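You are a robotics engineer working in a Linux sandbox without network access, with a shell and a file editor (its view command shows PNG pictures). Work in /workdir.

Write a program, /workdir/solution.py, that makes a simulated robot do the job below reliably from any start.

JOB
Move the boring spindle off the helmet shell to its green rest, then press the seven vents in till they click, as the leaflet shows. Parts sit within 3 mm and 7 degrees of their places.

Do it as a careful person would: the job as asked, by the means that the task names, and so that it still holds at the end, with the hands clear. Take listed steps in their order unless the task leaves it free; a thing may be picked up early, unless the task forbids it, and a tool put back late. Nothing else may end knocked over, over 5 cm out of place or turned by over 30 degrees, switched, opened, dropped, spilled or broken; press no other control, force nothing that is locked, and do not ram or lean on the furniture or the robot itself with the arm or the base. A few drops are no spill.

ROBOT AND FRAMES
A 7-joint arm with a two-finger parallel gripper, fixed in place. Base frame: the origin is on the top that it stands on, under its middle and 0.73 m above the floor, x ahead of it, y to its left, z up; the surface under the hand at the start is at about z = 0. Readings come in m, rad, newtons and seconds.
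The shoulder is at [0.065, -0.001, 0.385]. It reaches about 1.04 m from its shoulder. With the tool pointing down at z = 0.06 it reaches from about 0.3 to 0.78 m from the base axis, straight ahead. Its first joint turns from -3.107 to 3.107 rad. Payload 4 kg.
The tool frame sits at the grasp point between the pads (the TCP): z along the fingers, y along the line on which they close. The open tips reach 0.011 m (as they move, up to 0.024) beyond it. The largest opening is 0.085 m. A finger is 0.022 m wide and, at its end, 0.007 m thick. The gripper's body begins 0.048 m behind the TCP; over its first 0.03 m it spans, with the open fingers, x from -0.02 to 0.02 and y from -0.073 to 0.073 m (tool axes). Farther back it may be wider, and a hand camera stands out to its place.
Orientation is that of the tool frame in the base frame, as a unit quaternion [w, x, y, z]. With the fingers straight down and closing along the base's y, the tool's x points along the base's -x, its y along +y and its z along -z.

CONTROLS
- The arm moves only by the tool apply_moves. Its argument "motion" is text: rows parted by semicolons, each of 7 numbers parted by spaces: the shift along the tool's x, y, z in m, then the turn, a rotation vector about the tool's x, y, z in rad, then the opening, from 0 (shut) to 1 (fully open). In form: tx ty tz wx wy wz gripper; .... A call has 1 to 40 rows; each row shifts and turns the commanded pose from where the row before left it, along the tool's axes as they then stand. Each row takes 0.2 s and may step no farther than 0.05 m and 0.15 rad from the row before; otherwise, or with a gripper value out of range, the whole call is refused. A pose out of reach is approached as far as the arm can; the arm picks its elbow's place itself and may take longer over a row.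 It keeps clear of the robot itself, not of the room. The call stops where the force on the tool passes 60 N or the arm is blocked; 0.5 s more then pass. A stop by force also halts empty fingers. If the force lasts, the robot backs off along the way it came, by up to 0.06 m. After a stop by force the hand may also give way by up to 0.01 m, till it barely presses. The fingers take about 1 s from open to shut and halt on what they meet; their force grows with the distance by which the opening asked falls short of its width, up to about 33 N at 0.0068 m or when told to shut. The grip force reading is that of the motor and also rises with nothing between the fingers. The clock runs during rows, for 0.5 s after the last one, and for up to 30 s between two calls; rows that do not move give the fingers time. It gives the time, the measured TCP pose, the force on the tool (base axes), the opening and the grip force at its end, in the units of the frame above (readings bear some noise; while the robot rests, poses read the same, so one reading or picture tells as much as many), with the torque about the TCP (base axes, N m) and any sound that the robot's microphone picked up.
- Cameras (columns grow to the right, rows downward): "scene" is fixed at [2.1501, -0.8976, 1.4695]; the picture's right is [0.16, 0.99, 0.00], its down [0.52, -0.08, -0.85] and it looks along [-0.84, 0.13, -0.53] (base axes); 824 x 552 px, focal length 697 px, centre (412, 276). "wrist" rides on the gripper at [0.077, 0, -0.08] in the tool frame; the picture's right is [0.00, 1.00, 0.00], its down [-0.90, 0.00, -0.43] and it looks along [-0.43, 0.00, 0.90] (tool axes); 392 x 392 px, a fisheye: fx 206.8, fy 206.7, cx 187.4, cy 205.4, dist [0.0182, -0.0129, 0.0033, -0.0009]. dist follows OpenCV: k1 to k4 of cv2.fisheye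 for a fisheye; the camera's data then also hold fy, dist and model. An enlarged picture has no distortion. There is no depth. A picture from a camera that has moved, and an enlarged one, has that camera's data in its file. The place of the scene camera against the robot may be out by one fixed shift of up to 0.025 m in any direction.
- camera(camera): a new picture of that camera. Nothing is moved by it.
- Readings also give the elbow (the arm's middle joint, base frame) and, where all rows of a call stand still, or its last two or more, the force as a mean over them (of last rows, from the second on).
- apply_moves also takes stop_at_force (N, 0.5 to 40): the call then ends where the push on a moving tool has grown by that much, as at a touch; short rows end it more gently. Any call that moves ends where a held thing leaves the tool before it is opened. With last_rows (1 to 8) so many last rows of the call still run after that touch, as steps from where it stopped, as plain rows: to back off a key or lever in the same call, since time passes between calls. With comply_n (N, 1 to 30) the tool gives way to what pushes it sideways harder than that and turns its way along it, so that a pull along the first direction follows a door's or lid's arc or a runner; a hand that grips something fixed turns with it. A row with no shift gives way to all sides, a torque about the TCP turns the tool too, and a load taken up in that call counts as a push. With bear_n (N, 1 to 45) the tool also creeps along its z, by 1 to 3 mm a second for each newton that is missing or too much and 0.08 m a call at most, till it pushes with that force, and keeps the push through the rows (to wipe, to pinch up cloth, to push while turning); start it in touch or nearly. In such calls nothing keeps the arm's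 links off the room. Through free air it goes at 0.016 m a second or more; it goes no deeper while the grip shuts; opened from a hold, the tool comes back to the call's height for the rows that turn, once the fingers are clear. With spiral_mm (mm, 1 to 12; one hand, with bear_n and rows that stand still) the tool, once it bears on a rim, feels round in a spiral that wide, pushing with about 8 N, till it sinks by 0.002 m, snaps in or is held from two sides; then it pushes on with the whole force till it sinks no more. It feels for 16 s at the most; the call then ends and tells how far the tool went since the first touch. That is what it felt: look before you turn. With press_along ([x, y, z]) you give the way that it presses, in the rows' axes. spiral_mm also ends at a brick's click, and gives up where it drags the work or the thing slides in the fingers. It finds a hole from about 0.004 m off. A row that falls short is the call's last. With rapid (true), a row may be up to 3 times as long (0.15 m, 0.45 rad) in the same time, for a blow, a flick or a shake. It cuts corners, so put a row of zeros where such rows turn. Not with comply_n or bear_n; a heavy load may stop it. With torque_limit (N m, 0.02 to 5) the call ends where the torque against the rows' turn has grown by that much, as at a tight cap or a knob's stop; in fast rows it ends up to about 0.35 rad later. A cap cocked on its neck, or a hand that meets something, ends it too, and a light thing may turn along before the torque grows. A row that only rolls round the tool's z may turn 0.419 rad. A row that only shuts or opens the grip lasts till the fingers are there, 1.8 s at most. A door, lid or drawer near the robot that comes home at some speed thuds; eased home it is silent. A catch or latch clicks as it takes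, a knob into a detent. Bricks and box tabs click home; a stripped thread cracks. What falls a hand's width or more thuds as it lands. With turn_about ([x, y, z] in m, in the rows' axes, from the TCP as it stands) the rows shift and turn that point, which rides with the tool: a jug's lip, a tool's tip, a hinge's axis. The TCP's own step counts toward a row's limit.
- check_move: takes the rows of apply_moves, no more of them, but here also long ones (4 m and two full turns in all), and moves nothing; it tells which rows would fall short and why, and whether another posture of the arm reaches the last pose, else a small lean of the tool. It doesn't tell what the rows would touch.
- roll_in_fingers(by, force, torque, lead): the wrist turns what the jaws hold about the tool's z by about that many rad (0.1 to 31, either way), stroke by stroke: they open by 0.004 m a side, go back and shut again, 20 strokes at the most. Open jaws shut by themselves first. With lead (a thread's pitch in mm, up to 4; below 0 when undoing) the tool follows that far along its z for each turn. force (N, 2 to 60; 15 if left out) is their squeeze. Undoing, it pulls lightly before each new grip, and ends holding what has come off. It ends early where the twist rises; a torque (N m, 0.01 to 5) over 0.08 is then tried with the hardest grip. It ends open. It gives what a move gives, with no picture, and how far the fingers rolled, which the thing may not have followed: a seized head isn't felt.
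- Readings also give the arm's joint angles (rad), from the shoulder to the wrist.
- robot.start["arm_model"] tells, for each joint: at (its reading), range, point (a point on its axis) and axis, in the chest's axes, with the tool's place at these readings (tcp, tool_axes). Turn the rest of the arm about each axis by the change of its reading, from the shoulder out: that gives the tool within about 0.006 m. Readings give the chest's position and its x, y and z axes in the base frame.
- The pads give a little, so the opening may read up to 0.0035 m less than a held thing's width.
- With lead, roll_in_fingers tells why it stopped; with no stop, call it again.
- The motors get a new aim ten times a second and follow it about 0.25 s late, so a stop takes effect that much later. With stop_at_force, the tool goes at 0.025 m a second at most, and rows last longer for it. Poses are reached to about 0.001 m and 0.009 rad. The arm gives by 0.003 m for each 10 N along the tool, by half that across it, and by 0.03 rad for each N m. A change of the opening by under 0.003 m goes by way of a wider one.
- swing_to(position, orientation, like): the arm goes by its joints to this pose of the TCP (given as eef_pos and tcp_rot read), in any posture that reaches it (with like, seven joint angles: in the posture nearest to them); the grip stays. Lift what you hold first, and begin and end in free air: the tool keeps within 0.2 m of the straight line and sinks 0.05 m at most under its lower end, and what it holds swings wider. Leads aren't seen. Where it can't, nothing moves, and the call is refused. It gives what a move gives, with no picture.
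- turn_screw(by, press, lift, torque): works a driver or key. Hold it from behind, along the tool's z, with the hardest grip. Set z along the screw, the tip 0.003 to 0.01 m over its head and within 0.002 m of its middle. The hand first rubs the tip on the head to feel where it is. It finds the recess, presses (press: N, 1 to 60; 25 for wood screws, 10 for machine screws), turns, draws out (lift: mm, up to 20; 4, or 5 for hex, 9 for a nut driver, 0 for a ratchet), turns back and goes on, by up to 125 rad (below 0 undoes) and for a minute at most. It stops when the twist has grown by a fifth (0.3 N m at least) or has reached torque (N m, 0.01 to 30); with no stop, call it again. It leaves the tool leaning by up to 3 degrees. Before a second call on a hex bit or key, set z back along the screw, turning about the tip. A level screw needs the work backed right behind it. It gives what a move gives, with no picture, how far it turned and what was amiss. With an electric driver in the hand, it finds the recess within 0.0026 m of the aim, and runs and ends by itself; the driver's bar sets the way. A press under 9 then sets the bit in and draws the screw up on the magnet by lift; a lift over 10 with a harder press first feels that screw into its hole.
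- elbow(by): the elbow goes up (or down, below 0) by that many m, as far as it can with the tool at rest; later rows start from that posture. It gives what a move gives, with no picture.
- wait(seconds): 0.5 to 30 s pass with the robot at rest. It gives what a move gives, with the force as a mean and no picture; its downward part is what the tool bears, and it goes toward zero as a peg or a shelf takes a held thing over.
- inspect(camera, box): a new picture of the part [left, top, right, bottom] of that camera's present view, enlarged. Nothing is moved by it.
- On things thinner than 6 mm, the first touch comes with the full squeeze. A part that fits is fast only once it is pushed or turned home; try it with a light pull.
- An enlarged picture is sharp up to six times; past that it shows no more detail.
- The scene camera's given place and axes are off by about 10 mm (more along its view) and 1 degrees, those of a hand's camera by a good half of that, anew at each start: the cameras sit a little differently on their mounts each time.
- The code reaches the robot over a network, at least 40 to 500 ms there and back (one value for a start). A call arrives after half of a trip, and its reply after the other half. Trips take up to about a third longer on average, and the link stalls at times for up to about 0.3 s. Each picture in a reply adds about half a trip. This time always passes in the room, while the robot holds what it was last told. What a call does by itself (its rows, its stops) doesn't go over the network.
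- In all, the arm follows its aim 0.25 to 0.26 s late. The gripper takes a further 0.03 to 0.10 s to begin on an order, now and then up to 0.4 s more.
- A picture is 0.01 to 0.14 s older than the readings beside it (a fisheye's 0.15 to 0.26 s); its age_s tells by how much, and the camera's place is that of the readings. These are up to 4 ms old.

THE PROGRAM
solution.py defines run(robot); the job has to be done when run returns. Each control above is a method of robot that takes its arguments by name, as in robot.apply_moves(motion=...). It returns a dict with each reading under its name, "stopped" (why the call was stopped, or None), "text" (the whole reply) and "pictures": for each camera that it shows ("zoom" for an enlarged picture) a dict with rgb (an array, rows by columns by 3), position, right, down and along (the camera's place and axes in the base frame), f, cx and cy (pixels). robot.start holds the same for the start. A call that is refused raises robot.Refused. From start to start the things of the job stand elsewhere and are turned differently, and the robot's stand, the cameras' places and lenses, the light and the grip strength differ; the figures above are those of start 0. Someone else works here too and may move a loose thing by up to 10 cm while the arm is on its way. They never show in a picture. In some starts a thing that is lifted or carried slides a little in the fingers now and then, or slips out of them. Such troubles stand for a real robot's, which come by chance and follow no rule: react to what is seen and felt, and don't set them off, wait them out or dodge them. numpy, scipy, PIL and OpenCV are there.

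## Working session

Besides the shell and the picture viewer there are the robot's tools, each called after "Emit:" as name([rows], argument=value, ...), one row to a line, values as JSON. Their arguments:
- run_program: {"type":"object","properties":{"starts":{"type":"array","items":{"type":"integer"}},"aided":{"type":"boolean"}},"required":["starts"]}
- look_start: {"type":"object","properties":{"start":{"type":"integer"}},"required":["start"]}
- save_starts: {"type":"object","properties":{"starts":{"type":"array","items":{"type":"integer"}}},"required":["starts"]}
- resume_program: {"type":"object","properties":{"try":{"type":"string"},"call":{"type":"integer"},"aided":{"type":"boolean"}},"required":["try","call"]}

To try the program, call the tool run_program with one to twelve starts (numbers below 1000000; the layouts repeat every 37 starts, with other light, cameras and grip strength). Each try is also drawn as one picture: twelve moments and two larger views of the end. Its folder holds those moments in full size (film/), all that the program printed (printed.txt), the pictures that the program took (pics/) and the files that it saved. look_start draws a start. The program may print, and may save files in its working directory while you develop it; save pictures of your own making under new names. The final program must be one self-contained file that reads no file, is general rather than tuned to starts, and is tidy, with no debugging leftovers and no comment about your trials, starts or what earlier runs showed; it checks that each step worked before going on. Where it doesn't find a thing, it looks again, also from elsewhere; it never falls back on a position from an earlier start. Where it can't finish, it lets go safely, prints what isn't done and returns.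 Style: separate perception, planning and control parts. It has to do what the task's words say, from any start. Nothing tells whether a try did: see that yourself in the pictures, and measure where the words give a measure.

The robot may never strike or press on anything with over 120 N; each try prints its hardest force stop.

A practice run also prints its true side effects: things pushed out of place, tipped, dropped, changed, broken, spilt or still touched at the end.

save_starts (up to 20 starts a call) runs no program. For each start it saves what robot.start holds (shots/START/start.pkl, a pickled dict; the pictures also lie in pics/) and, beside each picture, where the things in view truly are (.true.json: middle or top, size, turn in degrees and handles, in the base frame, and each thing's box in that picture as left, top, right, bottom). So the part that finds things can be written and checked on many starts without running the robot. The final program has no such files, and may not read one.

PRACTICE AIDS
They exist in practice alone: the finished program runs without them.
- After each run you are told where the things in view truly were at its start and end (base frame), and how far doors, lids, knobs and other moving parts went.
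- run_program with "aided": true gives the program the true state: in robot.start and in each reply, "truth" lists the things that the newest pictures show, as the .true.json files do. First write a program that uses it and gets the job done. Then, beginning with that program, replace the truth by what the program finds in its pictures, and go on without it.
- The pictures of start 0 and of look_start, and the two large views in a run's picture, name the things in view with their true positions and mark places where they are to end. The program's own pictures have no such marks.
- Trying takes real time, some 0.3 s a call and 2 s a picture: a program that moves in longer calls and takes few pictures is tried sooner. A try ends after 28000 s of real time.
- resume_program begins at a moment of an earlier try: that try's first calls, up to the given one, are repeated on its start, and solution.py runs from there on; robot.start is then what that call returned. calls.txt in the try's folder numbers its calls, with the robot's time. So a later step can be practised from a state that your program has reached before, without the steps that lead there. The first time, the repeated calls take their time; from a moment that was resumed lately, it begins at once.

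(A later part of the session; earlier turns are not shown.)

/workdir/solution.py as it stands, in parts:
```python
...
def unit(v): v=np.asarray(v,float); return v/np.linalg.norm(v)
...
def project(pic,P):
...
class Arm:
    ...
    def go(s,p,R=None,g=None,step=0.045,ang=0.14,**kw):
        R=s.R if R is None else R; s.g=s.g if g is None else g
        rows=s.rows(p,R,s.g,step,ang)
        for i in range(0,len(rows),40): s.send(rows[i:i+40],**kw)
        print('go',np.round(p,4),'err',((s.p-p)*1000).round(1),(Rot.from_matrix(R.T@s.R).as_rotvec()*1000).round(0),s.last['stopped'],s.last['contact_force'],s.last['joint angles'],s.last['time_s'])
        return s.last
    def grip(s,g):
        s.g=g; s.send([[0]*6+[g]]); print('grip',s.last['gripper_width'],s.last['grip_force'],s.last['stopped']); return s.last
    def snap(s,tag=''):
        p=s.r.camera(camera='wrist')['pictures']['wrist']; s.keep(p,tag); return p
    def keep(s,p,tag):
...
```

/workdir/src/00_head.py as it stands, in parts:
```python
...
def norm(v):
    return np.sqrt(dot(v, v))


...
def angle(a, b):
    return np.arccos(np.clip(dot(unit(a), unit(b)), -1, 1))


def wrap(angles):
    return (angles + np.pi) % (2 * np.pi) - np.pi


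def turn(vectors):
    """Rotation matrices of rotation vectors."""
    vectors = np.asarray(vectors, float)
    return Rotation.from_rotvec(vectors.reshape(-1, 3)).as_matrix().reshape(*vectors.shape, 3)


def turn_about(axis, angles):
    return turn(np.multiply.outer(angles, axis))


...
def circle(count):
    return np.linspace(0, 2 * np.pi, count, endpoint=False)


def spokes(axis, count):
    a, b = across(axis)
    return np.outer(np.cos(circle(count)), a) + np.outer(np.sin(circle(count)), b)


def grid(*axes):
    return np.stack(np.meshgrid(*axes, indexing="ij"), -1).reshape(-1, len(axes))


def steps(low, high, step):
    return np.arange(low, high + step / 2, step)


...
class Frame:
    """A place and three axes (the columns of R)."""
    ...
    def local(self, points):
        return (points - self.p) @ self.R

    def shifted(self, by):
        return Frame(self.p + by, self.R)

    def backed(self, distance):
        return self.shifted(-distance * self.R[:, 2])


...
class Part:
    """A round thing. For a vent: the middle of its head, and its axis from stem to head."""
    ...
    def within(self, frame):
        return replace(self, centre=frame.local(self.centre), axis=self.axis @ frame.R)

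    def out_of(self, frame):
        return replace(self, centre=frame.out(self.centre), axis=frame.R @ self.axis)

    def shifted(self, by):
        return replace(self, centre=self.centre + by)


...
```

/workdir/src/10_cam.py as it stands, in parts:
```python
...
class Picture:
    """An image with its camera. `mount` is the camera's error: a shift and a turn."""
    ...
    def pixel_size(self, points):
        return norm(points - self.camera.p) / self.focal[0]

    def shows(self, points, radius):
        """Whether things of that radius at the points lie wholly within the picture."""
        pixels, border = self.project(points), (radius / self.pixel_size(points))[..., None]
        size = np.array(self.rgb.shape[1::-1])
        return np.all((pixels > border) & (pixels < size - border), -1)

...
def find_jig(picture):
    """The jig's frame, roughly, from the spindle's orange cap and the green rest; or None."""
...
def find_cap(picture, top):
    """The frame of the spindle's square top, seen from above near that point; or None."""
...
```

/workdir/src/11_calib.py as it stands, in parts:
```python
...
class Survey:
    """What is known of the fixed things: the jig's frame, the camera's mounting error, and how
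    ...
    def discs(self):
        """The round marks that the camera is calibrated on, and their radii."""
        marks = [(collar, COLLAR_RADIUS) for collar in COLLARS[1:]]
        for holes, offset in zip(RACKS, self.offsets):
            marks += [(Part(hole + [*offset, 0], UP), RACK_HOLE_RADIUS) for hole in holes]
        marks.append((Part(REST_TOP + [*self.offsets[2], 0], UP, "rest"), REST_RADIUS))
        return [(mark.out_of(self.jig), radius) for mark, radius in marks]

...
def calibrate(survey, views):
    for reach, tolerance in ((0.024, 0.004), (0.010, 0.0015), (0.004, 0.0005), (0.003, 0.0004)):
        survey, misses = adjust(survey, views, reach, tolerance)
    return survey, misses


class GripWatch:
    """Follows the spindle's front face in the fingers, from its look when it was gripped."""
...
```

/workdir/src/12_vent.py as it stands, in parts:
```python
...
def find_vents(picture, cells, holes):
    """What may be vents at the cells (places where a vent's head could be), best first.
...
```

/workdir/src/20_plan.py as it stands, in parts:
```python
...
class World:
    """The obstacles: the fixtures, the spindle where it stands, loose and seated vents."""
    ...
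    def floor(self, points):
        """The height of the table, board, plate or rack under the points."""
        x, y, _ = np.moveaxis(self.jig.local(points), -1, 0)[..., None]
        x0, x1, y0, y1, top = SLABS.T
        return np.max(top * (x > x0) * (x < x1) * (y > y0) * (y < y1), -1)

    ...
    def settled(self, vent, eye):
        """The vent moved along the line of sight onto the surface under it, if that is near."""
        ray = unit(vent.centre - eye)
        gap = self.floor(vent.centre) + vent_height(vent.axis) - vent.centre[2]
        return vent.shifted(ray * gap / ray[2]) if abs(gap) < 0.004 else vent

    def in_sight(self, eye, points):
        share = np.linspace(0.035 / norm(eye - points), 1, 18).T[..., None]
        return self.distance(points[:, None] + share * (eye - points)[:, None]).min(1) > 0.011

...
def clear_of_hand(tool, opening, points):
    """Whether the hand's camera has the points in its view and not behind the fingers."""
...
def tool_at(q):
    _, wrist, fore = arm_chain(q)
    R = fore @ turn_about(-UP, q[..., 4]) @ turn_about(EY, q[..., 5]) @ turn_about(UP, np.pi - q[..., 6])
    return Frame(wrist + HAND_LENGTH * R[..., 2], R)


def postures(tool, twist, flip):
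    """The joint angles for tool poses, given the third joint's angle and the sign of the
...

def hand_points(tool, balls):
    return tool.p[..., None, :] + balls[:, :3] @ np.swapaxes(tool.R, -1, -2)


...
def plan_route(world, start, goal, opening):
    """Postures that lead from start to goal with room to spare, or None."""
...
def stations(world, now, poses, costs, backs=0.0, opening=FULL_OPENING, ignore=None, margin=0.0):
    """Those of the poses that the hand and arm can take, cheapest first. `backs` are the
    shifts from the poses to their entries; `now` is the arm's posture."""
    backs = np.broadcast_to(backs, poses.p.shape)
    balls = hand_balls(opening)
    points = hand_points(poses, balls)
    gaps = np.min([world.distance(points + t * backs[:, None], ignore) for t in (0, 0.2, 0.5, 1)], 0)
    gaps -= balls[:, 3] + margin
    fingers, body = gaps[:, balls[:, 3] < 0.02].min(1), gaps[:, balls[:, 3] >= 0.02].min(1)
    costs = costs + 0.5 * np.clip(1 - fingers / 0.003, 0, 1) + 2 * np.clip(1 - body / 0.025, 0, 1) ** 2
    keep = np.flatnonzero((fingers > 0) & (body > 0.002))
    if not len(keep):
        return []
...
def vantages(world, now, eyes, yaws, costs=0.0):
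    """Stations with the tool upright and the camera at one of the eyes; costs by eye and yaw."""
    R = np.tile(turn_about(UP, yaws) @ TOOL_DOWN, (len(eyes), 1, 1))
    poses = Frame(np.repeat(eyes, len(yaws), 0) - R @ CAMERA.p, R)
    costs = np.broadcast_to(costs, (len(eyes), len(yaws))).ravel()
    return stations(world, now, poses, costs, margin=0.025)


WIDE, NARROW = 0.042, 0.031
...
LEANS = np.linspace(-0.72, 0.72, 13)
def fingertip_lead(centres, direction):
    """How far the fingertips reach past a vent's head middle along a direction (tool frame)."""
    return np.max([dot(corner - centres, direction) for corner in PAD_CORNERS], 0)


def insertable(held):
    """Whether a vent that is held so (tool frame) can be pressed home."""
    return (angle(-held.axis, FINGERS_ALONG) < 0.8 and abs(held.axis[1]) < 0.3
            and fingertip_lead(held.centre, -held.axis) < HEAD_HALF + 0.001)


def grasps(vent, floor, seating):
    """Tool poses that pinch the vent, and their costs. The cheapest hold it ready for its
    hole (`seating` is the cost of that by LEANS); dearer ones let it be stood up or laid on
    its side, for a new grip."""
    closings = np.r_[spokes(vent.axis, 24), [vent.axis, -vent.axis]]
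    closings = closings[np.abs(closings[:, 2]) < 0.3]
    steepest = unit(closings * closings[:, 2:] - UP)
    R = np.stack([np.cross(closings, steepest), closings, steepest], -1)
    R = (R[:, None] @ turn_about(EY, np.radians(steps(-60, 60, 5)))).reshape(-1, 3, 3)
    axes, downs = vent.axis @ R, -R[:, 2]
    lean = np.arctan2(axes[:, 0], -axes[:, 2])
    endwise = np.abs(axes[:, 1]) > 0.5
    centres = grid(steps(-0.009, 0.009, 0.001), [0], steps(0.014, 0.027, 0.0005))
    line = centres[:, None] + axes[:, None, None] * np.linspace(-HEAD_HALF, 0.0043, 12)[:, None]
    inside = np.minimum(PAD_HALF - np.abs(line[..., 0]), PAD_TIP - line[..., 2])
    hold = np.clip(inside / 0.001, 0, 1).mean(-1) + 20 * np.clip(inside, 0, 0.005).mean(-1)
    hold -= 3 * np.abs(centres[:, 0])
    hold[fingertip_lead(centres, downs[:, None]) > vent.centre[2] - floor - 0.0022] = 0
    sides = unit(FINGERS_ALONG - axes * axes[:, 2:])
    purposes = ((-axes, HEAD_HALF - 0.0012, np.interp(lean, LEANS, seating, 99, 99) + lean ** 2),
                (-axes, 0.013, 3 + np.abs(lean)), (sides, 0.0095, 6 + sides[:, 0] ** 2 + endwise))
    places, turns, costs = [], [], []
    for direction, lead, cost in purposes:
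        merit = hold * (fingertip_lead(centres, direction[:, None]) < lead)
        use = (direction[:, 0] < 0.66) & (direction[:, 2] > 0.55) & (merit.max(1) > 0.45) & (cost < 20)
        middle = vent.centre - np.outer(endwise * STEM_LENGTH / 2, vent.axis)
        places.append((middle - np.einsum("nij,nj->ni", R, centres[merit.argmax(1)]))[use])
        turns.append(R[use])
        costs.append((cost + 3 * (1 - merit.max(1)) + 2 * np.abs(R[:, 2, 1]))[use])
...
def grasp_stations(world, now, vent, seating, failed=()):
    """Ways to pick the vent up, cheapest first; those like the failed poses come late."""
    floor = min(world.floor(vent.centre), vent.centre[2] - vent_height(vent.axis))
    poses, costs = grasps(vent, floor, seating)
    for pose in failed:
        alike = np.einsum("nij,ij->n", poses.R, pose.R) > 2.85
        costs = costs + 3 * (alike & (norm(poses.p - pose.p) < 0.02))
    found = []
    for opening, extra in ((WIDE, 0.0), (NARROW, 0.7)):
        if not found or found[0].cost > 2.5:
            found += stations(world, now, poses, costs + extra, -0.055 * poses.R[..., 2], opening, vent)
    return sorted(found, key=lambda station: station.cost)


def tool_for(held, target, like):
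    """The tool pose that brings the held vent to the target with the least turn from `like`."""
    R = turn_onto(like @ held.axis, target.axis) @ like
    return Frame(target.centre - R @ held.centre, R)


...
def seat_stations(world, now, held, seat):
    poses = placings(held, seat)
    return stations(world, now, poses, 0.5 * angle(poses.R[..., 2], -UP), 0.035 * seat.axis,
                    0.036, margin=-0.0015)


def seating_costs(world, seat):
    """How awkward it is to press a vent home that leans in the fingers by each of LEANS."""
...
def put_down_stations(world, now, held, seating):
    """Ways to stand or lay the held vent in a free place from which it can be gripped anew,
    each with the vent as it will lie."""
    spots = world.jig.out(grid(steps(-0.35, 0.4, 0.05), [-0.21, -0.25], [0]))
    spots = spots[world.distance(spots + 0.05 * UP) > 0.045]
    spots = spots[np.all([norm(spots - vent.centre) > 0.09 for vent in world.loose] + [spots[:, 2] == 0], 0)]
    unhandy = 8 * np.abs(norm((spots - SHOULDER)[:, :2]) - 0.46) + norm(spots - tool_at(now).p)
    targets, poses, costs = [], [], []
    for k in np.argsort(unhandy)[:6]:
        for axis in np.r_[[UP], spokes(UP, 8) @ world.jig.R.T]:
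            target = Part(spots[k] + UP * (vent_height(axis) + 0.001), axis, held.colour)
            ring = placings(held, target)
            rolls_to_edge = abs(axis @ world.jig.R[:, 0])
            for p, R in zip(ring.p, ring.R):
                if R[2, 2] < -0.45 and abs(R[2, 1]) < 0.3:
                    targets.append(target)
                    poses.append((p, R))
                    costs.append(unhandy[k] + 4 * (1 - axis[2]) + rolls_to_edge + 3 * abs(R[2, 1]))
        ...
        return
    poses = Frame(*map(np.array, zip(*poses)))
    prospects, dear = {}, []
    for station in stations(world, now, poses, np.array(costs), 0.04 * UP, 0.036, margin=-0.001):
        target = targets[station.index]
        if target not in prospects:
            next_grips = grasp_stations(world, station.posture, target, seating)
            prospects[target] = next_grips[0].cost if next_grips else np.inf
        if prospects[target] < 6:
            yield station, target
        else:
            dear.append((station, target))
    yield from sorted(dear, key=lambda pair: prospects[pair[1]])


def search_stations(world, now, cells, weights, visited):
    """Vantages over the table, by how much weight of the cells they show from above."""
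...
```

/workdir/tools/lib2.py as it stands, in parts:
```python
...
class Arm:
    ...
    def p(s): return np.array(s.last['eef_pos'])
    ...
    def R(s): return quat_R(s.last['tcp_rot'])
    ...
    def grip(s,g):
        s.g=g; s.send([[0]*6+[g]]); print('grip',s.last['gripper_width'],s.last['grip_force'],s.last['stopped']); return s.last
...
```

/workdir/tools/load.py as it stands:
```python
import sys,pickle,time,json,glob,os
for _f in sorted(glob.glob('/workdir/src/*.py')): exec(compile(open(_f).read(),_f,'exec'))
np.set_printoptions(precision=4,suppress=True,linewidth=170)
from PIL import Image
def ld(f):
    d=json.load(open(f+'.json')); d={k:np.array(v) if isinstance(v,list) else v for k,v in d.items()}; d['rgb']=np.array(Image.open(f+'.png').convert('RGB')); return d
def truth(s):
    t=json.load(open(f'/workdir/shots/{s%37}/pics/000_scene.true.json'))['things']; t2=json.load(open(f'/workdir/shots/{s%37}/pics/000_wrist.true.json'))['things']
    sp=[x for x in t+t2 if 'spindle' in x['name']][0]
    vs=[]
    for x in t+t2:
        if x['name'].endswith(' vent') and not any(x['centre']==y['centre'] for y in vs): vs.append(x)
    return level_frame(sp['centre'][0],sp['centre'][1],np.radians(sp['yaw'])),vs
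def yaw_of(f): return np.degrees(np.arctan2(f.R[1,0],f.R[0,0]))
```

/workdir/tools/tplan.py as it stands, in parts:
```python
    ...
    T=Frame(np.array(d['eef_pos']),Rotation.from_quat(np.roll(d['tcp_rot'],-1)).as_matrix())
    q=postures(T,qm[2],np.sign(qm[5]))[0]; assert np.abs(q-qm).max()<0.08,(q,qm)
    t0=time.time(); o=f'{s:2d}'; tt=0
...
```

```bash
cd /workdir; python - <<'EOF'
s=open('src/20_plan.py').read()
s=s.replace("def grasps(vent, floor, seating):","def grasps(world, vent, opening, seating):")
s=s.replace('''    hole (`seating` is the cost of that by LEANS); dearer ones let it be stood up or laid on
    its side, for a new grip."""''','''    hole (`seating` is the cost of that by LEANS); dearer ones let it be stood up, laid on its
    side or just moved, for a new grip."""''')
s=s.replace('''    hold[fingertip_lead(centres, downs[:, None]) > vent.centre[2] - floor - 0.0022] = 0
''','''    pads = grid([-0.012, 0.012], np.outer([-1, 1], [opening / 2, opening / 2 + 0.009]).ravel(), [0.005])
    floors = world.floor(vent.centre + pads @ np.swapaxes(R, 1, 2)).max(1)
    hold[fingertip_lead(centres, downs[:, None]) > vent.centre[2] - floors[:, None] - 0.0022] = 0
''')
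s=s.replace('''(sides, 0.0095, 6 + sides[:, 0] ** 2 + endwise))''','''(sides, 0.0095, 8 + sides[:, 0] ** 2 + endwise),
                (axes, 0.004, 12 + axes[:, 0] ** 2))''')
a=s.index("    floor = min(world.floor(vent.centre)"); b=s.index("    return sorted(found, key=lambda station")
s=s[:a]+'''    found = []
    for opening, extra in ((WIDE, 0.0), (NARROW, 0.7)):
        if not found or found[0].cost > 2.5:
            poses, costs = grasps(world, vent, opening, seating)
            for pose in failed:
                alike = np.einsum("nij,ij->n", poses.R, pose.R) > 2.85
                costs = costs + 3 * (alike & (norm(poses.p - pose.p) < 0.02))
            found += stations(world, now, poses, costs + extra, -0.055 * poses.R[..., 2], opening, vent)
'''+s[b:]
s=s.replace("np.r_[[UP], spokes(UP, 8) @ world.jig.R.T]","np.r_[[UP, -UP], spokes(UP, 8) @ world.jig.R.T]")
s=s.replace("if prospects[target] < 6:","if prospects[target] < 7 - 4 * min(target.axis[2], 0):")
s=s.replace('''def hand_points(tool, balls):''','''def posture_at(tool, reading):
    """The joint angles, near those read, at which the arm's model has the tool at that pose."""
    def misses(q):
        model = tool_at(q)
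        return np.r_[model.p - tool.p, 0.2 * (model.R - tool.R).ravel(), 0.01 * (q - reading)]

    return least_squares(misses, reading).x


def hand_points(tool, balls):''')
s=s.replace('''    backs = np.broadcast_to(backs, poses.p.shape)
''','''    if not len(costs):
        return []
    backs = np.broadcast_to(backs, poses.p.shape)
''')
open('src/20_plan.py','w').write(s)
s=open('tools/tplan.py').read()
s=s.replace("q=postures(T,qm[2],np.sign(qm[5]))[0];","q=posture_at(T,qm);")
open('tools/tplan.py','w').write(s)
EOF
export OMP_NUM_THREADS=1; (timeout 560 python tools/tplan.py $(seq 0 2 36) > /tmp/a.txt 2>&1 & timeout 560 python tools/tplan.py $(seq 1 2 36) > /tmp/b.txt 2>&1; wait); sort -n /tmp/a.txt /tmp/b.txt
```

```text
 0 | w0 c2.2 f40 r1,2 | y0 c1.4 f30 r2,2 | y0 c1.2 f-5 r3,3 | b0 c1.5 f20 r2,2 | b0 c2.6 f-5 r3,2 | r0 c3.0 f-30 r3,2 | r12 c2.3 f-27 r2,3  [10s, travel 73]
 1 | w0 c1.9 f35 r2,2 | y0 c1.8 f25 r2,2 | y90 c5.0 f55 r2,2 put c1.2 f0 r2,2 | b0 c1.2 f20 r2,2 | b0 c1.7 f20 r2,2 | r0 c1.3 f-20 r3,2 | r0 c1.4 f-30 r2,3  [9s, travel 85]
 2 | w0 c1.9 f5 r2,3 | y0 c1.2 f-20 r2,2 | y0 c1.3 f0 r2,2 | b0 c1.2 f0 r2,2 | b90 c9.6 f-105n r2,3 put c4.5 f55 r2,2 put c1.3 f30 r2,2 | r0 c2.2 f-30 r3,3 | r0 c1.5 f-20 r2,3  [9s, travel 94]
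 3 | w0 c1.1 f0 r2,2 | y0 c1.5 f20 r2,2 | y0 c1.8 f35 r3,2 | b180 c11.1 f-120 r2,2 put c4.5 f55 r2,2 put c1.3 f35 r2,2 | b0 c1.6 f-10 r2,2 | r90 c8.8 f-115 r3,2 put c5.9 f55 r2,2 put c1.2 f20 r2,1 | r180 c10.8 f-120 r1,2 put c4.5 f55 r2,2 put c1.5 f35 r2,2  [14s, travel 138]
 4 | w0 c2.6 f30 r2,2 | y0 c1.4 f20 r2,2 | y180 c11.1 f-120 r3,2 put c4.5 f55 r2,2 put c1.2 f0 r2,2 | b0 c1.1 f0 r2,2 | b0 c1.7 f35 r2,3 | r10 c2.1 f-33 r2,3 | r0 c1.6 f35 r2,3  [9s, travel 97]
 5 | w12 c2.8 f-37 r2,2 | y90 c8.4 f-105 r2,2 put c5.9 f55 r2,2 put c1.3 f35 r2,2 | y0 c1.3 f0 r2,3 | b0 c1.3 f20 r3,2 | b0 c1.7 f35 r2,2 | r0 c2.0 f-40 r2,2 | r0 c1.6 f-30 r2,2  [8s, travel 98]
 6 | w0 c1.6 f-10 r2,2 | y0 c1.5 f-30 r2,2 | y0 c2.0 f-20 r2,2 | b180 c11.4 f-120 r3,2 put c4.5 f-35 r2,2 put c1.0 f-20 r2,2 | b0 c1.6 f-35 r2,2 | r90 c9.6 f-89 r2,2 put c4.4 f55 r2,2 put c1.3 f30 r2,1 | r0 c1.3 f-25 r2,3  [11s, travel 118]
 7 | w0 c1.7 f5 r1,2 | y0 c1.4 f20 r1,2 | y0 c1.2 f-20 r2,3 | b0 c1.2 f0 r2,2 | b0 c1.7 f0 r2,2 | r0 c1.2 f-20 r1,2 | r90 c5.5 f55 r1,2 put c1.4 f35 r2,2  [8s, travel 78]
 8 | w0 c1.3 f0 r1,2 | y0 c1.5 f30 r2,2 | y0 c1.2 f-20 r2,3 | b0 c1.4 f20 r2,2 | b0 c1.1 f-10 r2,2 | r0 c1.7 f-35 r2,2 | r0 c1.4 f-30 r2,3  [8s, travel 69]
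 9 | w0 c1.3 f5 r1,2 | y0 c1.8 f35 r2,2 | y0 c1.2 f0 r2,2 | b0 c1.3 f-20 r2,2 | - | r0 c1.5 f-35 r2,2 | r0 c1.2 f-20 r2,3  [6s, travel 54]
10 | w0 c2.0 f5 r2,3 | y0 c1.7 f20 r2,2 | y0 c1.3 f-20 r3,2 | b12 c2.7 f0 r3,2 | b180 c12.9 f180 r2,3 put c10.7 f-125 r3,2 put c6.2 f55 r2,2 put c1.1 f20 r2,2 | r0 c1.7 f35 r2,2 | r0 c1.6 f-30 r2,3  [14s, travel 113]
11 | w0 c1.9 f20 r1,2 | y0 c1.5 f20 r2,2 | y0 c1.2 f-20 r2,2 | b12 c2.3 f-3 r3,2 | b0 c1.6 f35 r3,2 | r0 c1.2 f-20 r2,2 | r0 c1.5 f35 r2,3  [8s, travel 66]
12 | w0 c1.8 f0 r1,3 | y0 c2.3 f35 r2,2 | y180 c11.1 f-120 r2,2 put c4.3 f-35 r2,2 put c1.2 f-35 r1,2 | b0 c1.1 f0 r2,2 | - | r90 c5.3 f55 r2,3 put c1.2 f0 r2,2 | r0 c2.1 f40 r2,3  [10s, travel 93]
13 | w0 c1.7 f-10 r1,2 | y0 c1.4 f-20 r2,2 | y0 c1.2 f20 r2,3 | b0 c2.2 f40 r3,2 | b0 c1.3 f15 r2,2 | r0 c1.7 f-10 r2,2 | r11 c2.1 f-21 r1,2  [7s, travel 68]
14 | w0 c1.7 f30 r1,2 | y0 c1.5 f35 r1,1 | y0 c1.3 f-20 r2,2 | b0 c1.5 f20 r2,2 | b0 c2.2 f0 r2,2 | r0 c1.3 f-10 r2,2 | r0 c1.8 f-30 r3,3  [7s, travel 71]
15 | w0 c1.6 f20 r1,2 | y0 c1.6 f35 r2,2 | y0 c1.2 f20 r2,2 | b0 c1.2 f-20 r3,2 | b90 c9.7 f-124 r2,3 put c4.3 f55 r2,2 put c1.2 f35 r2,2 | r0 c1.3 f-20 r2,2 | r0 c1.4 f-20 r2,3  [9s, travel 84]
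16 | w0 c1.5 f-5 r2,2 | y61 c11.2 f60 r2,2 put c1.2 f20 r2,2 | y0 c1.2 f-20 r2,3 | b180 c12.0 f-120 r3,2 put c5.7 f55 r2,2 put c1.1 f20 r2,2 | b0 c1.5 f20 r2,2 | r0 c1.8 f20 r3,3 | r0 c1.8 f-20 r2,2  [12s, travel 113]
17 | w0 c1.2 f0 r1,2 | y0 c2.4 f30 r2,2 | y0 c1.5 f5 r3,2 | b0 c1.4 f10 r2,2 | b0 c1.6 f20 r3,3 | r0 c1.1 f-20 r1,2 | r0 c2.0 f-35 r2,2  [8s, travel 80]
18 | w0 c2.3 f35 r1,2 | y0 c1.4 f30 r2,2 | y0 c1.2 f-20 r2,3 | b180 c11.1 f-120 r2,2 put c4.5 f55 r2,2 put c1.2 f35 r2,1 | b0 c1.2 f10 r2,3 | r0 c1.3 f-20 r2,2 | r0 c1.5 f35 r2,3  [11s, travel 93]
19 | w0 c1.3 f0 r2,2 | y11 c1.7 f14 r2,2 | y0 c1.4 f10 r2,2 | b0 c1.2 f15 r2,2 | b0 c1.7 f-35 r2,2 | r0 c1.7 f-30 r2,2 | r0 c1.3 f-25 r1,2  [6s, travel 66]
20 | w10 c2.7 f10 r2,2 | y0 c2.2 f20 r2,3 | y0 c1.4 f0 r2,2 | b0 c1.3 f-20 r2,2 | b0 c1.6 f-20 r2,2 | r0 c2.4 f30 r3,2 | r0 c1.6 f-30 r2,2  [8s, travel 75]
21 | w180 c11.1 f-120 r1,2 put c4.5 f-35 r2,1 put c1.1 f0 r2,2 | y0 c1.6 f20 r2,2 | y0 c1.2 f0 r2,2 | b0 c1.5 f-5 r2,2 | b0 c1.6 f35 r2,2 | r0 c1.5 f25 r2,2 | r0 c1.8 f-25 r2,3  [9s, travel 91]
22 | w0 c1.1 f0 r2,2 | y90 c7.5 f55 r3,3 put c1.1 f20 r2,2 | y0 c1.5 f-10 r2,2 | b0 c1.1 f0 r2,2 | b90 c5.7 f55n r2,3 put c1.2 f30 r2,2 | r0 c1.3 f-30 r3,2 | r0 c1.6 f35 r2,3  [11s, travel 97]
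23 | w0 c1.2 f0 r2,2 | y0 c2.2 f30 r2,2 | y0 c1.6 f0 r2,2 | b90 c9.5 f105n r3,2 put c4.6 f-35 r2,2 put c1.1 f-30 r1,1 | b180 c13.0 f180 r3,2 put c10.6 f-125 r2,2 put c5.6 f55 r2,2 put c1.2 f0 r2,3 | r180 c11.1 f-120 r3,3 put c4.5 f55 r2,2 put c1.3 f30 r2,1 | r0 c1.3 f-20 r2,3  [18s, travel 157]
24 | w0 c1.7 f30 r1,2 | y0 c2.7 f40 r2,2 | y0 c1.1 f0 r2,2 | b0 c1.3 f-20 r2,2 | b0 c1.4 f-20 r2,2 | r90 c10.3 f151 r2,3 put c4.7 f55 r2,2 put c1.3 f30 r2,1 | r0 c1.3 f-20 r1,3  [11s, travel 92]
25 | w11 c2.5 f11 r2,2 | y0 c1.4 f20 r2,2 | y0 c1.0 f0 r2,2 | b0 c1.2 f10 r2,2 | b0 c1.9 f20 r2,3 | r0 c1.6 f20 r2,2 | r0 c1.6 f-35 r1,2  [7s, travel 71]
26 | w0 c2.7 f30 r2,2 | y0 c1.8 f25 r2,2 | y0 c1.3 f-20 r2,3 | b0 c1.3 f10 r2,2 | b0 c1.3 f20 r2,1 | r0 c1.6 f30 r2,2 | r0 c1.6 f-30 r2,3  [9s, travel 67]
27 | w0 c1.2 f0 r1,2 | y0 c2.2 f30 r2,1 | y90 c6.0 f-40 r3,3 put c1.2 f-30 r1,2 | b180 c11.2 f-120 r2,2 put c4.5 f55 r2,2 put c1.2 f35 r2,2 | b10 c2.7 f-10 r2,2 | r0 c1.7 f35 r3,3 | r0 c2.3 f40 r2,4  [11s, travel 108]
28 | w0 c1.4 f0 r2,2 | y0 c1.6 f30 r2,2 | y0 c1.1 f-10 r2,2 | b0 c1.4 f20 r2,2 | b90 c9.8 f-28 r2,2 put c5.6 f55 r2,2 put c1.2 f30 r2,2 | r0 NOGRASP | r0 c1.5 f-30 r2,2  [10s, travel 89]
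29 | w0 c1.3 f10 r1,2 | y0 c1.5 f15 r1,2 | y0 c1.3 f10 r2,2 | b0 c1.2 f-15 r3,2 | b90 c9.3 f-90 r3,3 put c5.6 f55 r2,2 put c1.0 f20 r2,2 | r0 c1.2 f20 r1,2 | r0 c1.6 f35 r2,3  [12s, travel 81]
30 | w0 c1.4 f20 r1,2 | y0 c1.6 f25 r2,2 | y0 c2.4 f40 r3,3 | b0 c1.8 f-35 r2,2 | b0 c1.2 f-20 r2,2 | r0 c1.7 f-35 r3,3 | r0 c1.5 f-20 r1,3  [8s, travel 71]
31 | w0 c1.2 f0 r1,1 | y0 c1.0 f0 r1,1 | y0 c1.4 f-10 r2,3 | b0 c1.3 f20 r2,2 | b0 c1.1 f0 r2,2 | r0 c1.6 f-35 r2,2 | r0 c1.4 f-30 r3,3  [8s, travel 63]
32 | w4 c3.5 f28 r2,2 | y0 c1.4 f30 r2,2 | y0 c1.3 f-10 r2,2 | b0 c1.5 f30 r2,2 | b0 c1.7 f35 r2,2 | r0 c1.4 f5 r2,2 | r0 c1.5 f-30 r1,2  [7s, travel 73]
33 | w0 c2.8 f35 r1,2 | y0 c1.4 f20 r1,2 | y0 c1.7 f35 r3,3 | b0 c1.0 f0 r2,2 | b0 c1.3 f-20 r2,2 | r180 c11.3 f-120 r2,2 put c5.9 f55 r2,2 put c1.0 f20 r2,1 | r0 c1.4 f-20 r2,3  [10s, travel 85]
34 | w0 c1.6 f-15 r2,2 | y0 c2.2 f35 r3,2 | y0 c1.1 f0 r2,3 | b0 c1.1 f-10 r2,2 | b0 c1.6 f-30 r2,3 | r0 c1.6 f20 r3,3 | r0 c1.3 f-30 r1,2  [8s, travel 77]
35 | w12 c3.1 f-32 r2,2 | y0 c1.4 f-30 r2,2 | y61 c1.9 f-6 r2,3 | b0 c1.3 f20 r3,2 | b0 c1.6 f-30 r2,2 | r0 c1.4 f-20 r2,2 | r0 c1.3 f-20 r2,3  [10s, travel 72]
36 | w11 c1.4 f1 r1,2 | y0 c2.4 f25 r2,2 | y0 c1.5 f20 r2,2 | b180 c12.7 f-180 r1,3 put c10.5 f-125 r2,2 put c6.0 f55 r3,2 put c1.2 f35 r2,2 | b0 c1.5 f0 r2,2 | r0 c1.7 f-20 r3,2 | r0 c1.4 f-20 r2,3  [12s, travel 106]
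```

```bash
cd /workdir; cat > src/30_control.py <<'EOF'
# ======================================================================================
# Control
# ======================================================================================

class Setback(Exception):
    """A step did not work out; it may be tried again."""


class Arm:
    """Moves, grips and takes pictures, and keeps track of the commanded pose (`aim`)."""

    def __init__(self, robot):
        self.robot, self.reply = robot, robot.start
        self.lens = robot.start["pictures"]["wrist"]
        self.aim, self.opening = self.tool, FULL_OPENING
        self.mount, self.still, self.heard = np.zeros(6), True, ""

    @property
    def tool(self):
        turned = Rotation.from_quat(np.roll(self.reply["tcp_rot"], -1))
        return Frame(np.array(self.reply["eef_pos"], float), turned.as_matrix())

    @property
    def posture(self):
        return posture_at(self.tool, np.array(self.reply["joint angles"], float))

    @property
    def width(self):
        return self.reply["gripper_width"]

    @property
    def holding(self):
        return self.opening == 0 and self.width > 0.012

    def _note(self, reply, goal):
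        """Take in a move's reply; whether the move got to its goal."""
        self.reply, self.still = reply, False
        self.heard += " ".join(reply["text"].split("heard:")[1:])
        self.aim, miss = goal, goal.local(self.tool.p)
        if reply["stopped"] or norm(miss) > 0.004 + 0.0003 * norm(np.array(reply["contact_force"])) \
                or np.trace(goal.R.T @ self.tool.R) < 1 + 2 * np.cos(0.05):
            self.aim = self.tool
        log(f"   move {goal.p} miss {(self.tool.p - goal.p) * 1000} F {reply['contact_force']} w {self.width} q {reply['joint angles']} t {reply['time_s']}", reply["stopped"] or "", *reply["text"].split("heard:")[1:])  #dbg
        return self.aim is goal

    def _rows(self, goal, step, start=None):
        start = start or self.aim
        shift, twist = goal.p - start.p, Rotation.from_matrix(start.R.T @ goal.R).as_rotvec()
        count = int(np.clip(np.ceil(max(norm(shift) / step, norm(twist) / 0.1)), 1, 40))
        return ";".join(" ".join(f"{value:.6f}" for value in (
            *(shift / count @ start.R @ turn(twist * k / count)), *(twist / count),
            self.opening / FULL_OPENING)) for k in range(count))

    def line(self, goal, step=0.025, **options):
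        """Move straight to the goal, `step` m to a row; whether it got there."""
        return self._note(self.robot.apply_moves(motion=self._rows(goal, step), **options), goal)

    def can_reach(self, goal):
        return not self.robot.check_move(motion=self._rows(goal, 0.025)).get("would fall short")

    def swing(self, start, goal):
        """Move by the joints from one posture to another; whether it got there."""
        way = tool_at(np.linspace(start, goal, 9)).p
        chord = unit(way[-1] - way[0])
        bulge = norm(np.cross(way - way[0], chord)).max()
        if bulge > 0.12 or way[:, 2].min() < way[[0, -1], 2].min() - 0.025:
            return self.swing(start, (start + goal) / 2) and self.swing((start + goal) / 2, goal)
        pose = tool_at(goal)
        try:
            reply = self.robot.swing_to(
                position=pose.p.tolist(), like=goal.tolist(),
                orientation=np.roll(Rotation.from_matrix(pose.R).as_quat(), 1).tolist())
        except self.robot.Refused as why:
            log("   refused", goal, why)  #dbg
            return False
        log("   like", goal, "off", np.abs(np.array(reply["joint angles"]) - goal).max())  #dbg
        return self._note(reply, pose) and np.abs(reply["joint angles"] - goal).max() < 0.5

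    def grip(self, opening):
        if opening != self.opening:
            self.opening = opening
            self.line(self.aim)

    def feel_in(self, direction, force):
        """Feel round for the hole that a held thing has just missed, and push it in."""
        rows = ";".join([self._rows(self.aim, 1)] * 5)
        reply = self.robot.apply_moves(motion=rows, bear_n=force, spiral_mm=4,
                                       press_along=(direction @ self.aim.R).tolist())
        log("   spiral:", reply["text"].replace("\n", " | "))  #dbg
        self._note(reply, self.aim)
        self.aim = self.tool

    def pause(self, seconds):
        self.reply, self.still = self.robot.wait(seconds=seconds), True

    def look(self):
        if not self.still:
            self.pause(0.5)
        return Picture(self.robot.camera(camera="wrist")["pictures"]["wrist"], self.mount)

    def lens_now(self):
        """The wide picture's geometry at the present pose."""
        axes = self.tool.R @ CAMERA.R
        return Picture(dict(self.lens, position=self.tool.out(CAMERA.p), right=axes[:, 0],
                            down=axes[:, 1], along=axes[:, 2]), self.mount)

    def zoom(self, point, half):
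        """An enlarged picture that reaches `half` m to each side of the point."""
        if not self.still:
            self.pause(0.5)
        lens = self.lens_now()
        size = np.array(lens.rgb.shape[1::-1])
        half = np.clip(half / lens.pixel_size(point), 30, 130)
        middle = np.clip(lens.project(point), half, size - half)
        box = np.r_[middle - half, middle + half].astype(int).tolist()
        return Picture(self.robot.inspect(camera="wrist", box=box)["pictures"]["zoom"], self.mount)


EOF
cat > src/40_job.py <<'EOF'
# ======================================================================================
# The job
# ======================================================================================

class Job:
    def __init__(self, robot):
        self.robot, self.arm = robot, Arm(robot)
        self.survey = self.world = self.held = None
        self.lost_at, self.failed = None, []
        self.left = ["spindle to its rest"] + [f"{collar.colour} vent" for collar in COLLARS]

    def do(self):
        self.attempt(self.locate_jig, 1)
        self.attempt(self.calibrate_camera, 2)
        self.attempt(self.park_spindle, 5)
        self.left.pop(0)
        self.arm.grip(WIDE)
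        self.search(lambda: len(self.world.loose) >= len(COLLARS), self.survey.jig.p, 1)
        for collar in COLLARS:
            seat = collar.shifted(collar.axis * HEAD_HALF).out_of(self.survey.jig)
            seating, self.failed = seating_costs(self.world, seat), []
            self.attempt(lambda: self.fit_vent(seat, seating), 12)
            self.world.seated.append(seat)
            self.left.pop(0)

    def attempt(self, step, times):
        """Repeat a step until it reports that it is done."""
        reason = "it did not work out"
        for _ in range(times):
            try:
                if step():
                    return
            except Setback as setback:
                log("SETBACK", setback)  #dbg
                reason = setback
        raise Setback(reason)

    def travel(self, options):
        """Go to the entry of the first of the stations that can be reached, and return it."""
        arm, carrying = self.arm, self.arm.holding
        for station in islice(options, 8):
            now = arm.posture
            if np.abs(now - station.posture).max() < 0.25 and norm(arm.aim.p - station.entry.p) < 0.03:
                there = arm.line(station.entry)
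            else:
                route = plan_route(self.world, now, station.posture, max(arm.opening, arm.width))
                log("  route", route and len(route) - 1)  #dbg
                there = route and all(arm.swing(a, b) for a, b in zip(route, route[1:]))
            if carrying and not arm.holding:
                raise Setback("the vent slipped out of the fingers")
            if there and (station.pose.p == station.entry.p).all() or there and arm.can_reach(station.pose):
                return station
        raise Setback("no free way to go")

    def view_from(self, eye, yaws, costs=0.0):
        """Put the camera at the eye, or failing that near it."""
        shifts = np.r_[[(0, 0, 0)], 0.06 * spokes(UP, 6), 0.13 * spokes(UP, 6), [0.06 * UP]]
        self.travel(vantages(self.world, self.arm.posture, eye + shifts, yaws,
                             costs + 25 * norm(shifts)[:, None]))

    def in_view(self, points):
        eye = self.arm.tool.out(CAMERA.p)
        return (self.world.in_sight(eye, points)
                & clear_of_hand(self.arm.tool, max(self.arm.opening, self.arm.width), points))

    # ---- finding the jig ----

    def locate_jig(self):
        pictures, arm = self.robot.start["pictures"], self.arm
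        jig = find_jig(Picture(pictures["wrist"])) or find_jig(Picture(pictures["scene"]))
        for k in range(8):
            if jig:
                self.world = World(jig)
                self.view_from(jig.out([0.08, -0.03, 0.56] + 0.05 * min(k, 1) * spokes(UP, 8)[k]), circle(8))
            else:
                raised = arm.aim.shifted(UP * max(0.0, 0.52 - arm.aim.p[2]))
                arm.line(Frame(raised.p, turn(UP * (1.2, 1.2, -2.4, -1.2, -1.2)[k % 5]) @ raised.R))
            seen = find_jig(arm.look())
            if seen and jig:
                self.survey = Survey(seen, np.zeros(6), np.zeros((3, 2)))
                self.world = World(seen)
                return True
            jig = jig or seen or find_jig(Picture(self.robot.camera(camera="scene")["pictures"]["scene"]))
        raise Setback("the jig with the spindle and the rest was not found")

    def calibrate_camera(self):
        """Look at the jig from four sides and fit its place and the camera's mounting error."""
        arm, jig, views, used = self.arm, self.survey.jig, [], []
        marks = np.array([disc.centre for disc, _ in self.survey.discs()])
        groups = np.split(np.arange(len(marks)), np.cumsum([len(COLLARS) - 1, len(RACKS[0])]))
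        for eye in ((0.2, -0.06, 0.48), (0.02, -0.13, 0.48), (-0.17, -0.02, 0.48), (0.07, 0.1, 0.48)):
            yaws = circle(16)
            self.view_from(jig.out(eye), yaws, sum(4 * np.exp(-wrap(yaws - yaw) ** 2 / 0.8) for yaw in used))
            used.append(np.arctan2(-arm.aim.R[1, 0], -arm.aim.R[0, 0]))
            unhidden = self.in_view(marks + 0.012 * UP)
            for group in groups:
                points = marks[group[unhidden[group]]]
                if len(points) > 1:
                    rays = unit(points - arm.tool.out(CAMERA.p))
                    half = angle(rays, rays.mean(0)).max() * 0.35 + 0.04
                    views.append((arm.zoom(arm.tool.out(CAMERA.p) + unit(rays.mean(0)) * 0.35, half).data, unhidden))
        keep("calib", (self.survey, views))  #dbg
        survey, misses = calibrate(self.survey, views)
        log("calibrated", survey.jig.p, np.degrees(np.arctan2(survey.jig.R[1, 0], survey.jig.R[0, 0])), survey.mount, survey.offsets.ravel(), len(misses), np.median(misses), np.mean(misses < 0.001))  #dbg
        if np.sum(misses < 0.001) < 14 or np.median(misses) > 0.001:
            raise Setback("the camera could not be calibrated on the jig")
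        self.survey, self.world, arm.mount = survey, World(survey.jig), survey.mount
        return True

    # ---- the spindle ----

    def find_spindle(self):
        """The frame of the foot of the standing spindle, seen from above."""
        top = self.world.spindle + UP * SPINDLE_TOP
        yaws = np.arctan2(self.survey.jig.R[1, 0], self.survey.jig.R[0, 0]) + circle(4)
        self.view_from(top + UP * 0.16, yaws)
        cap = find_cap(self.arm.zoom(top, 0.065), top)
        log("cap", cap and (cap.p, np.degrees(np.arctan2(cap.R[1, 0], cap.R[0, 0]))), "expected", top)  #dbg
        if cap is None:
            raise Setback("the spindle is not where it stood")
        return cap.shifted(-UP * SPINDLE_TOP)

    def park_spindle(self):
        arm, world, rest = self.arm, self.world, self.survey.rest()
        foot = self.find_spindle()
        world.spindle = foot.p
        if norm(foot.p - rest) < 0.0018:
            return True
        arm.grip(FULL_OPENING)
        R = turn_about(UP, circle(4)) @ foot.R @ TOOL_DOWN
        there = {station.index: station.cost for station in stations(
            world, None, Frame(np.tile(rest + UP * SPINDLE_GRIP, (4, 1)), R), np.zeros(4), 0.08 * UP,
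            ignore=world.spindle)}
        station = self.travel(stations(
            world, arm.posture, Frame(np.tile(foot.p + UP * SPINDLE_GRIP, (4, 1)), R),
            np.array([there.get(k, 50) for k in range(4)]), 0.09 * UP, ignore=world.spindle))
        if arm.line(station.pose, stop_at_force=6):
            arm.grip(0)
            if abs(arm.width - SPINDLE_WIDTH) < 0.005:
                self.carry_spindle(station.pose, rest)
        arm.grip(FULL_OPENING)
        arm.line(arm.aim.shifted(0.09 * UP))
        return False

    def carry_spindle(self, grasp, rest):
        arm = self.arm
        watch = GripWatch(arm.look(), arm.tool)
        height = max(grasp.p[2] + SPINDLE_BIT + 0.025, COLLARS[0].centre[2] + SPINDLE_GRIP)
        lifted = Frame(np.r_[grasp.p[:2], height], grasp.R)
        for goal, step in ((lifted, 0.008), (Frame(np.r_[rest[:2], height], grasp.R), 0.015)):
            if not arm.line(goal, step) and not arm.holding:
                raise Setback("the spindle slipped out of the fingers")
        for _ in range(4):
            slip, likeness = watch.slip(arm.look(), arm.tool)
            log("spindle slip", slip.p * 1000, np.degrees(np.arcsin(slip.R[0, 2])), likeness)  #dbg
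            if likeness < 0.5:
                slip = Frame(np.zeros(3), np.eye(3))
            R = grasp.R @ slip.R.T
            goal = Frame(rest + UP * SPINDLE_GRIP - R @ slip.p, R)
            above = goal.shifted(UP * (SPINDLE_BIT + 0.01))
            near = norm(above.p - arm.aim.p) < 0.002
            arm.line(above, 0.01)
            if near:
                arm.line(goal.shifted(-0.004 * UP), 0.002, stop_at_force=7)
                if arm.tool.p[2] < goal.p[2] + 0.008:
                    break
                arm.line(above, 0.005)
        else:
            arm.line(goal.shifted(-0.004 * UP), 0.002, stop_at_force=7)
        self.world.spindle = rest

    # ---- finding vents ----

    def scan(self, picture, cells):
        """Note the vents that the picture shows at the cells, and return them."""
        holes = np.array([disc.centre for disc, radius in self.survey.discs() if radius == RACK_HOLE_RADIUS])
        found = []
        for vent in find_vents(picture, cells, holes):
            if vent.score < SURE and picture.pixel_size(vent.centre) > 0.00045:
                vent = fit_vent(self.arm.zoom(vent.centre, 0.03), vent.centre, ALL_AXES, 0.005)
            plain = vent.colour in ("red", "blue") and vent.score > LIKELY
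            log("  saw", vent.colour, round(vent.score, 2), vent.centre, vent.axis)  #dbg
            if (plain or vent.colour and vent.score > SURE) and all(
                    norm(vent.centre - other.centre) > 0.018 for other in found):
                found.append(self.world.settled(vent, picture.camera.p))
        self.world.loose = found + [old for old in self.world.loose
                                    if all(norm(old.centre - new.centre) > 0.018 for new in found)]
        return found

    def search(self, enough, near, rounds):
        """Look the table over, starting near a point, until `enough` is found."""
        arm, world = self.arm, self.world
        for k in range(rounds):
            cells = world.cells(steps(-0.4, 0.42, 0.02), steps(-0.28, 0.26, 0.02)) if k == 0 else \
                world.cells(steps(-0.58, 0.58, 0.02), steps(-0.42, 0.36, 0.02))
            visited = []
            for _ in range(12):
                cells = self.scan_from_here(cells, near, enough)
                if enough():
                    return
                weights = 1 / (1 + (norm(cells - near) / 0.25) ** 4)
                options = search_stations(world, arm.posture, cells, weights, visited)
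                if not options:
                    break
                visited.append(self.travel(options).pose.out(CAMERA.p))

    def scan_from_here(self, cells, near, enough):
        """Scan the cells that are in good view, tile by tile; returns the others."""
        eye = self.arm.tool.out(CAMERA.p)
        good = self.in_view(cells) & (angle(eye - cells, UP) < 0.7) & (norm(eye - cells) < 0.56)
        unseen, least = np.ones(len(cells), bool), min(6, max(1, good.sum() // 2))
        while not enough():
            points = cells[good & unseen]
            counts = (norm(points[:, None] - points) < 0.1).sum(1)
            if not len(points) or counts.max() < least:
                break
            picture = self.arm.zoom(points[np.argmax(counts / (1 + norm(points - near)))], 0.115)
            shown = good & picture.shows(cells, 0.016)
            if not (shown & unseen).any():
                break
            log("  tile", cells[shown].mean(0), (shown & unseen).sum(), "of", unseen.sum())  #dbg
            self.scan(picture, cells[shown])
            unseen &= ~shown
        return cells[unseen]

    # ---- handling vents ----

    def fit_vent(self, seat, seating):
        """One round of getting a vent into its seat; whether it is in."""
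        try:
            if not self.arm.holding:
                self.pick(seat.colour, seating)
            if insertable(self.held) and seat_stations(self.world, None, self.held, seat):
                return self.insert(seat)
            self.put_down(seating)
            return False
        except Setback:
            if self.arm.opening == 0 and not self.arm.holding:
                self.lost_at = self.arm.tool.p * [1, 1, 0]
                self.arm.grip(WIDE)
                self.arm.pause(2)
            raise

    def pick(self, colour, seating):
        arm, world = self.arm, self.world

        def known():
            return [vent for vent in world.loose if vent.colour == colour]

        if not known():
            self.search(known, self.survey.jig.p if self.lost_at is None else self.lost_at, 2)
        choices = [(grasp_stations(world, arm.posture, vent, seating, self.failed), vent) for vent in known()]
        choices = [choice for choice in choices if choice[0]]
        if not choices:
            world.loose = [vent for vent in world.loose if vent.colour != colour]
            raise Setback(f"no {colour} vent was found where it can be gripped")
        options, vent = min(choices, key=lambda choice: choice[0][0].cost)
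        for fresh in (False, True, True, True):
            seen_from = arm.aim
            station = self.travel(options)
            log("pick", vent.colour, vent.centre, vent.axis, "cost", station.cost, "held", vent.within(station.pose).centre, vent.within(station.pose).axis, station.opening)  #dbg
            arm.grip(station.opening)
            if fresh and norm(seen_from.p - station.entry.p) < 0.04:
                break
            vent = self.look_again(vent)
            options = grasp_stations(world, arm.posture, vent, seating, self.failed)
        if arm.line(station.pose, 0.005, stop_at_force=7) or norm(arm.tool.p - station.pose.p) < 0.002:
            arm.grip(0)
        if arm.holding and 0.017 < arm.width < 0.027:
            self.held = vent.within(station.pose)
            world.loose.remove(vent)
            arm.line(arm.aim.shifted(0.004 * UP).backed(0.008))
        else:
            self.failed.append(station.pose)
            arm.grip(station.opening)
        arm.line(station.entry)
        if not arm.holding:
            raise Setback("the grip on the vent failed")

    def look_again(self, vent):
        """The vent as it now lies, seen from close by."""
        world = self.world
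        cells = world.cells(*(steps(v - 0.04, v + 0.04, 0.01) for v in world.jig.local(vent.centre)[:2]))
        world.loose.remove(vent)
        picture = self.arm.zoom(vent.centre, 0.05)
        found = [seen for seen in self.scan(picture, cells[picture.shows(cells, 0.01)])
                 if seen.colour == vent.colour]
        if not found:
            self.lost_at = vent.centre
            raise Setback("the vent has been moved")
        return min(found, key=lambda seen: norm(seen.centre - vent.centre))

    def look_in_hand(self):
        """Measure how the vent sits in the fingers."""
        picture = self.arm.zoom(self.arm.tool.out(self.held.centre), 0.024)
        tool = self.arm.tool
        expected = self.held.out_of(tool)
        axes = turn_about(tool.R[:, 1], steps(-0.3, 0.3, 0.15)) @ expected.axis
        seen = fit_vent(picture, expected.centre, axes, 0.004)
        if seen.score < SURE:
            seen = max(seen, fit_vent(picture, expected.centre, ALL_AXES @ tool.R.T, 0.012),
                       key=lambda vent: vent.score)
        log("in hand", round(seen.score, 2), seen.within(tool).centre, seen.within(tool).axis, "expected", self.held.centre, self.held.axis)  #dbg
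        if seen.score > LIKELY:
            self.held = replace(seen.within(tool), colour=self.held.colour)

    def line_up(self, target, way, gap):
        """Bring the held vent to `gap` short of the target, and return the tool pose that
        takes it all the way; None if the vent has shifted too much for that."""
        arm = self.arm
        for _ in range(3):
            before = self.held
            self.look_in_hand()
            if angle(before.axis, self.held.axis) > 0.35:
                return None
            goal = tool_for(self.held, target, arm.aim.R)
            arm.line(goal.shifted(way * gap), 0.008)
            if not arm.holding:
                raise Setback("the vent slipped out of the fingers")
            if norm(before.centre - self.held.centre) < 0.003 and angle(before.axis, self.held.axis) < 0.1:
                break
        return goal

    def insert(self, seat):
        arm = self.arm
        self.travel(seat_stations(self.world, arm.posture, self.held, seat))
        goal = self.line_up(seat, seat.axis, STEM_LENGTH + 0.004)
        if goal is None:
            return False

        def short():
            return (arm.tool.p - goal.p) @ seat.axis

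        arm.heard = ""
        arm.line(goal, 0.0015, stop_at_force=7)
        if short() > STEM_LENGTH - 0.003:
            arm.feel_in(-seat.axis, 12)
        if short() > STEM_LENGTH - 0.003:
            arm.line(arm.aim.shifted(0.025 * seat.axis))
            raise Setback("the vent did not enter its hole")
        arm.line(arm.aim.shifted(-(short() + 0.008) * seat.axis), 0.001, stop_at_force=20)
        log("pushed", short(), arm.heard)  #dbg
        arm.line(arm.aim.shifted(0.002 * seat.axis))
        arm.grip(0.036)
        arm.line(arm.aim.shifted(0.05 * seat.axis))
        arm.grip(WIDE)
        return self.check_seat(seat)

    def check_seat(self, seat):
        """Whether the vent is home; one that stands proud is pressed with the fingertips."""
        arm = self.arm
        for _ in range(3):
            seen = fit_vent(arm.zoom(seat.centre, 0.03), seat.centre, [seat.axis], 0.008)
            proud = (seen.centre - seat.centre) @ seat.axis
            log("SEAT", round(seen.score, 2), seen.colour, (seen.centre - seat.centre) @ self.survey.jig.R * 1000, "proud", proud, "tilt", np.degrees(angle(seen.axis, seat.axis)), seen.within(self.survey.jig).centre, seen.within(self.survey.jig).axis, arm.heard)  #dbg
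            clicked = "snap" in arm.heard or "click" in arm.heard
            if not clicked and (seen.score < LIKELY or seen.colour != seat.colour):
                self.lost_at = seat.centre * [1, 1, 0]
                return False
            if clicked and (proud < 0.004 or seen.score < LIKELY):
                return True
            self.press(seat)
        return proud < 0.002

    def press(self, seat):
        arm = self.arm
        arm.grip(0)
        tips = [Part(FINGERS_ALONG * (PAD_TIP + HEAD_HALF), -FINGERS_ALONG)]
        for lean in (0.35, -0.35):
            axis = np.array([np.sin(lean), 0, -np.cos(lean)])
            tips.append(Part(PAD_CORNERS[int(lean < 0)] - axis * HEAD_HALF, axis))
        station = self.travel(option for tip in tips
                              for option in seat_stations(self.world, arm.posture, tip, seat)[:3])
        arm.line(station.pose.shifted(-0.009 * seat.axis), 0.0015, stop_at_force=24)
        arm.line(station.entry.shifted(0.015 * seat.axis))
        arm.grip(WIDE)

    def put_down(self, seating):
        """Stand or lay the held vent in a free place, to grip it anew."""
        arm, targets = self.arm, {}

        def options():
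            for station, target in put_down_stations(self.world, arm.posture, self.held, seating):
                targets[station.index] = target
                yield station

        target = targets[self.travel(options()).index]
        log("put down", target.centre, target.axis)  #dbg
        goal = self.line_up(target, UP, 0.008)
        if goal is None:
            return
        arm.line(goal.shifted(-0.003 * UP), 0.001, stop_at_force=3)
        arm.grip(WIDE)
        self.world.loose.append(target)
        arm.line(arm.aim.backed(0.055), 0.012)

    def withdraw(self):
        """Let go of whatever is held, as low as can be, and lift the hand clear."""
        arm = self.arm
        if arm.holding:
            arm.line(arm.aim.shifted(-UP * arm.aim.p[2]), 0.02, stop_at_force=5)
            arm.grip(min(FULL_OPENING, arm.width + 0.02))
        arm.line(arm.aim.backed(0.05), stop_at_force=10)


def run(robot):
    job = Job(robot)
    try:
        job.do()
        print("Done: the spindle is on its rest and the seven vents have clicked in.")
    except (Setback, robot.Refused) as trouble:
        print(f"Stopped, as {trouble}. Not done: {', '.join(job.left)}.")
    job.withdraw()
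EOF
cat > tools/build.py <<'EOF'
import glob,sys,re
s=''.join(open(f).read() for f in sorted(glob.glob('/workdir/src/*.py')))
if len(sys.argv)>1 and sys.argv[1]=='final':
    s=''.join(l for l in s.splitlines(True) if not l.rstrip().endswith('#dbg'))
else:
    s+='''

import pickle, time
np.set_printoptions(precision=4, suppress=True, linewidth=200)
def log(*a): print(*a, flush=True)
def keep(name, x): pickle.dump((x[0].jig.p, x[0].jig.R, x[1]), open(name + ".pkl", "wb"))
'''
    if len(sys.argv)>1: s+=open(sys.argv[1]).read()
open('/workdir/solution.py','w').write(s); print(len(s.splitlines()),'lines')
EOF
echo 'def log(*a): pass' >> tools/load.py
python tools/build.py; python -m pyflakes solution.py 2>&1 | head; python -c "import solution"
```

```text
1563 lines
python3.13: No module named pyflakes
```

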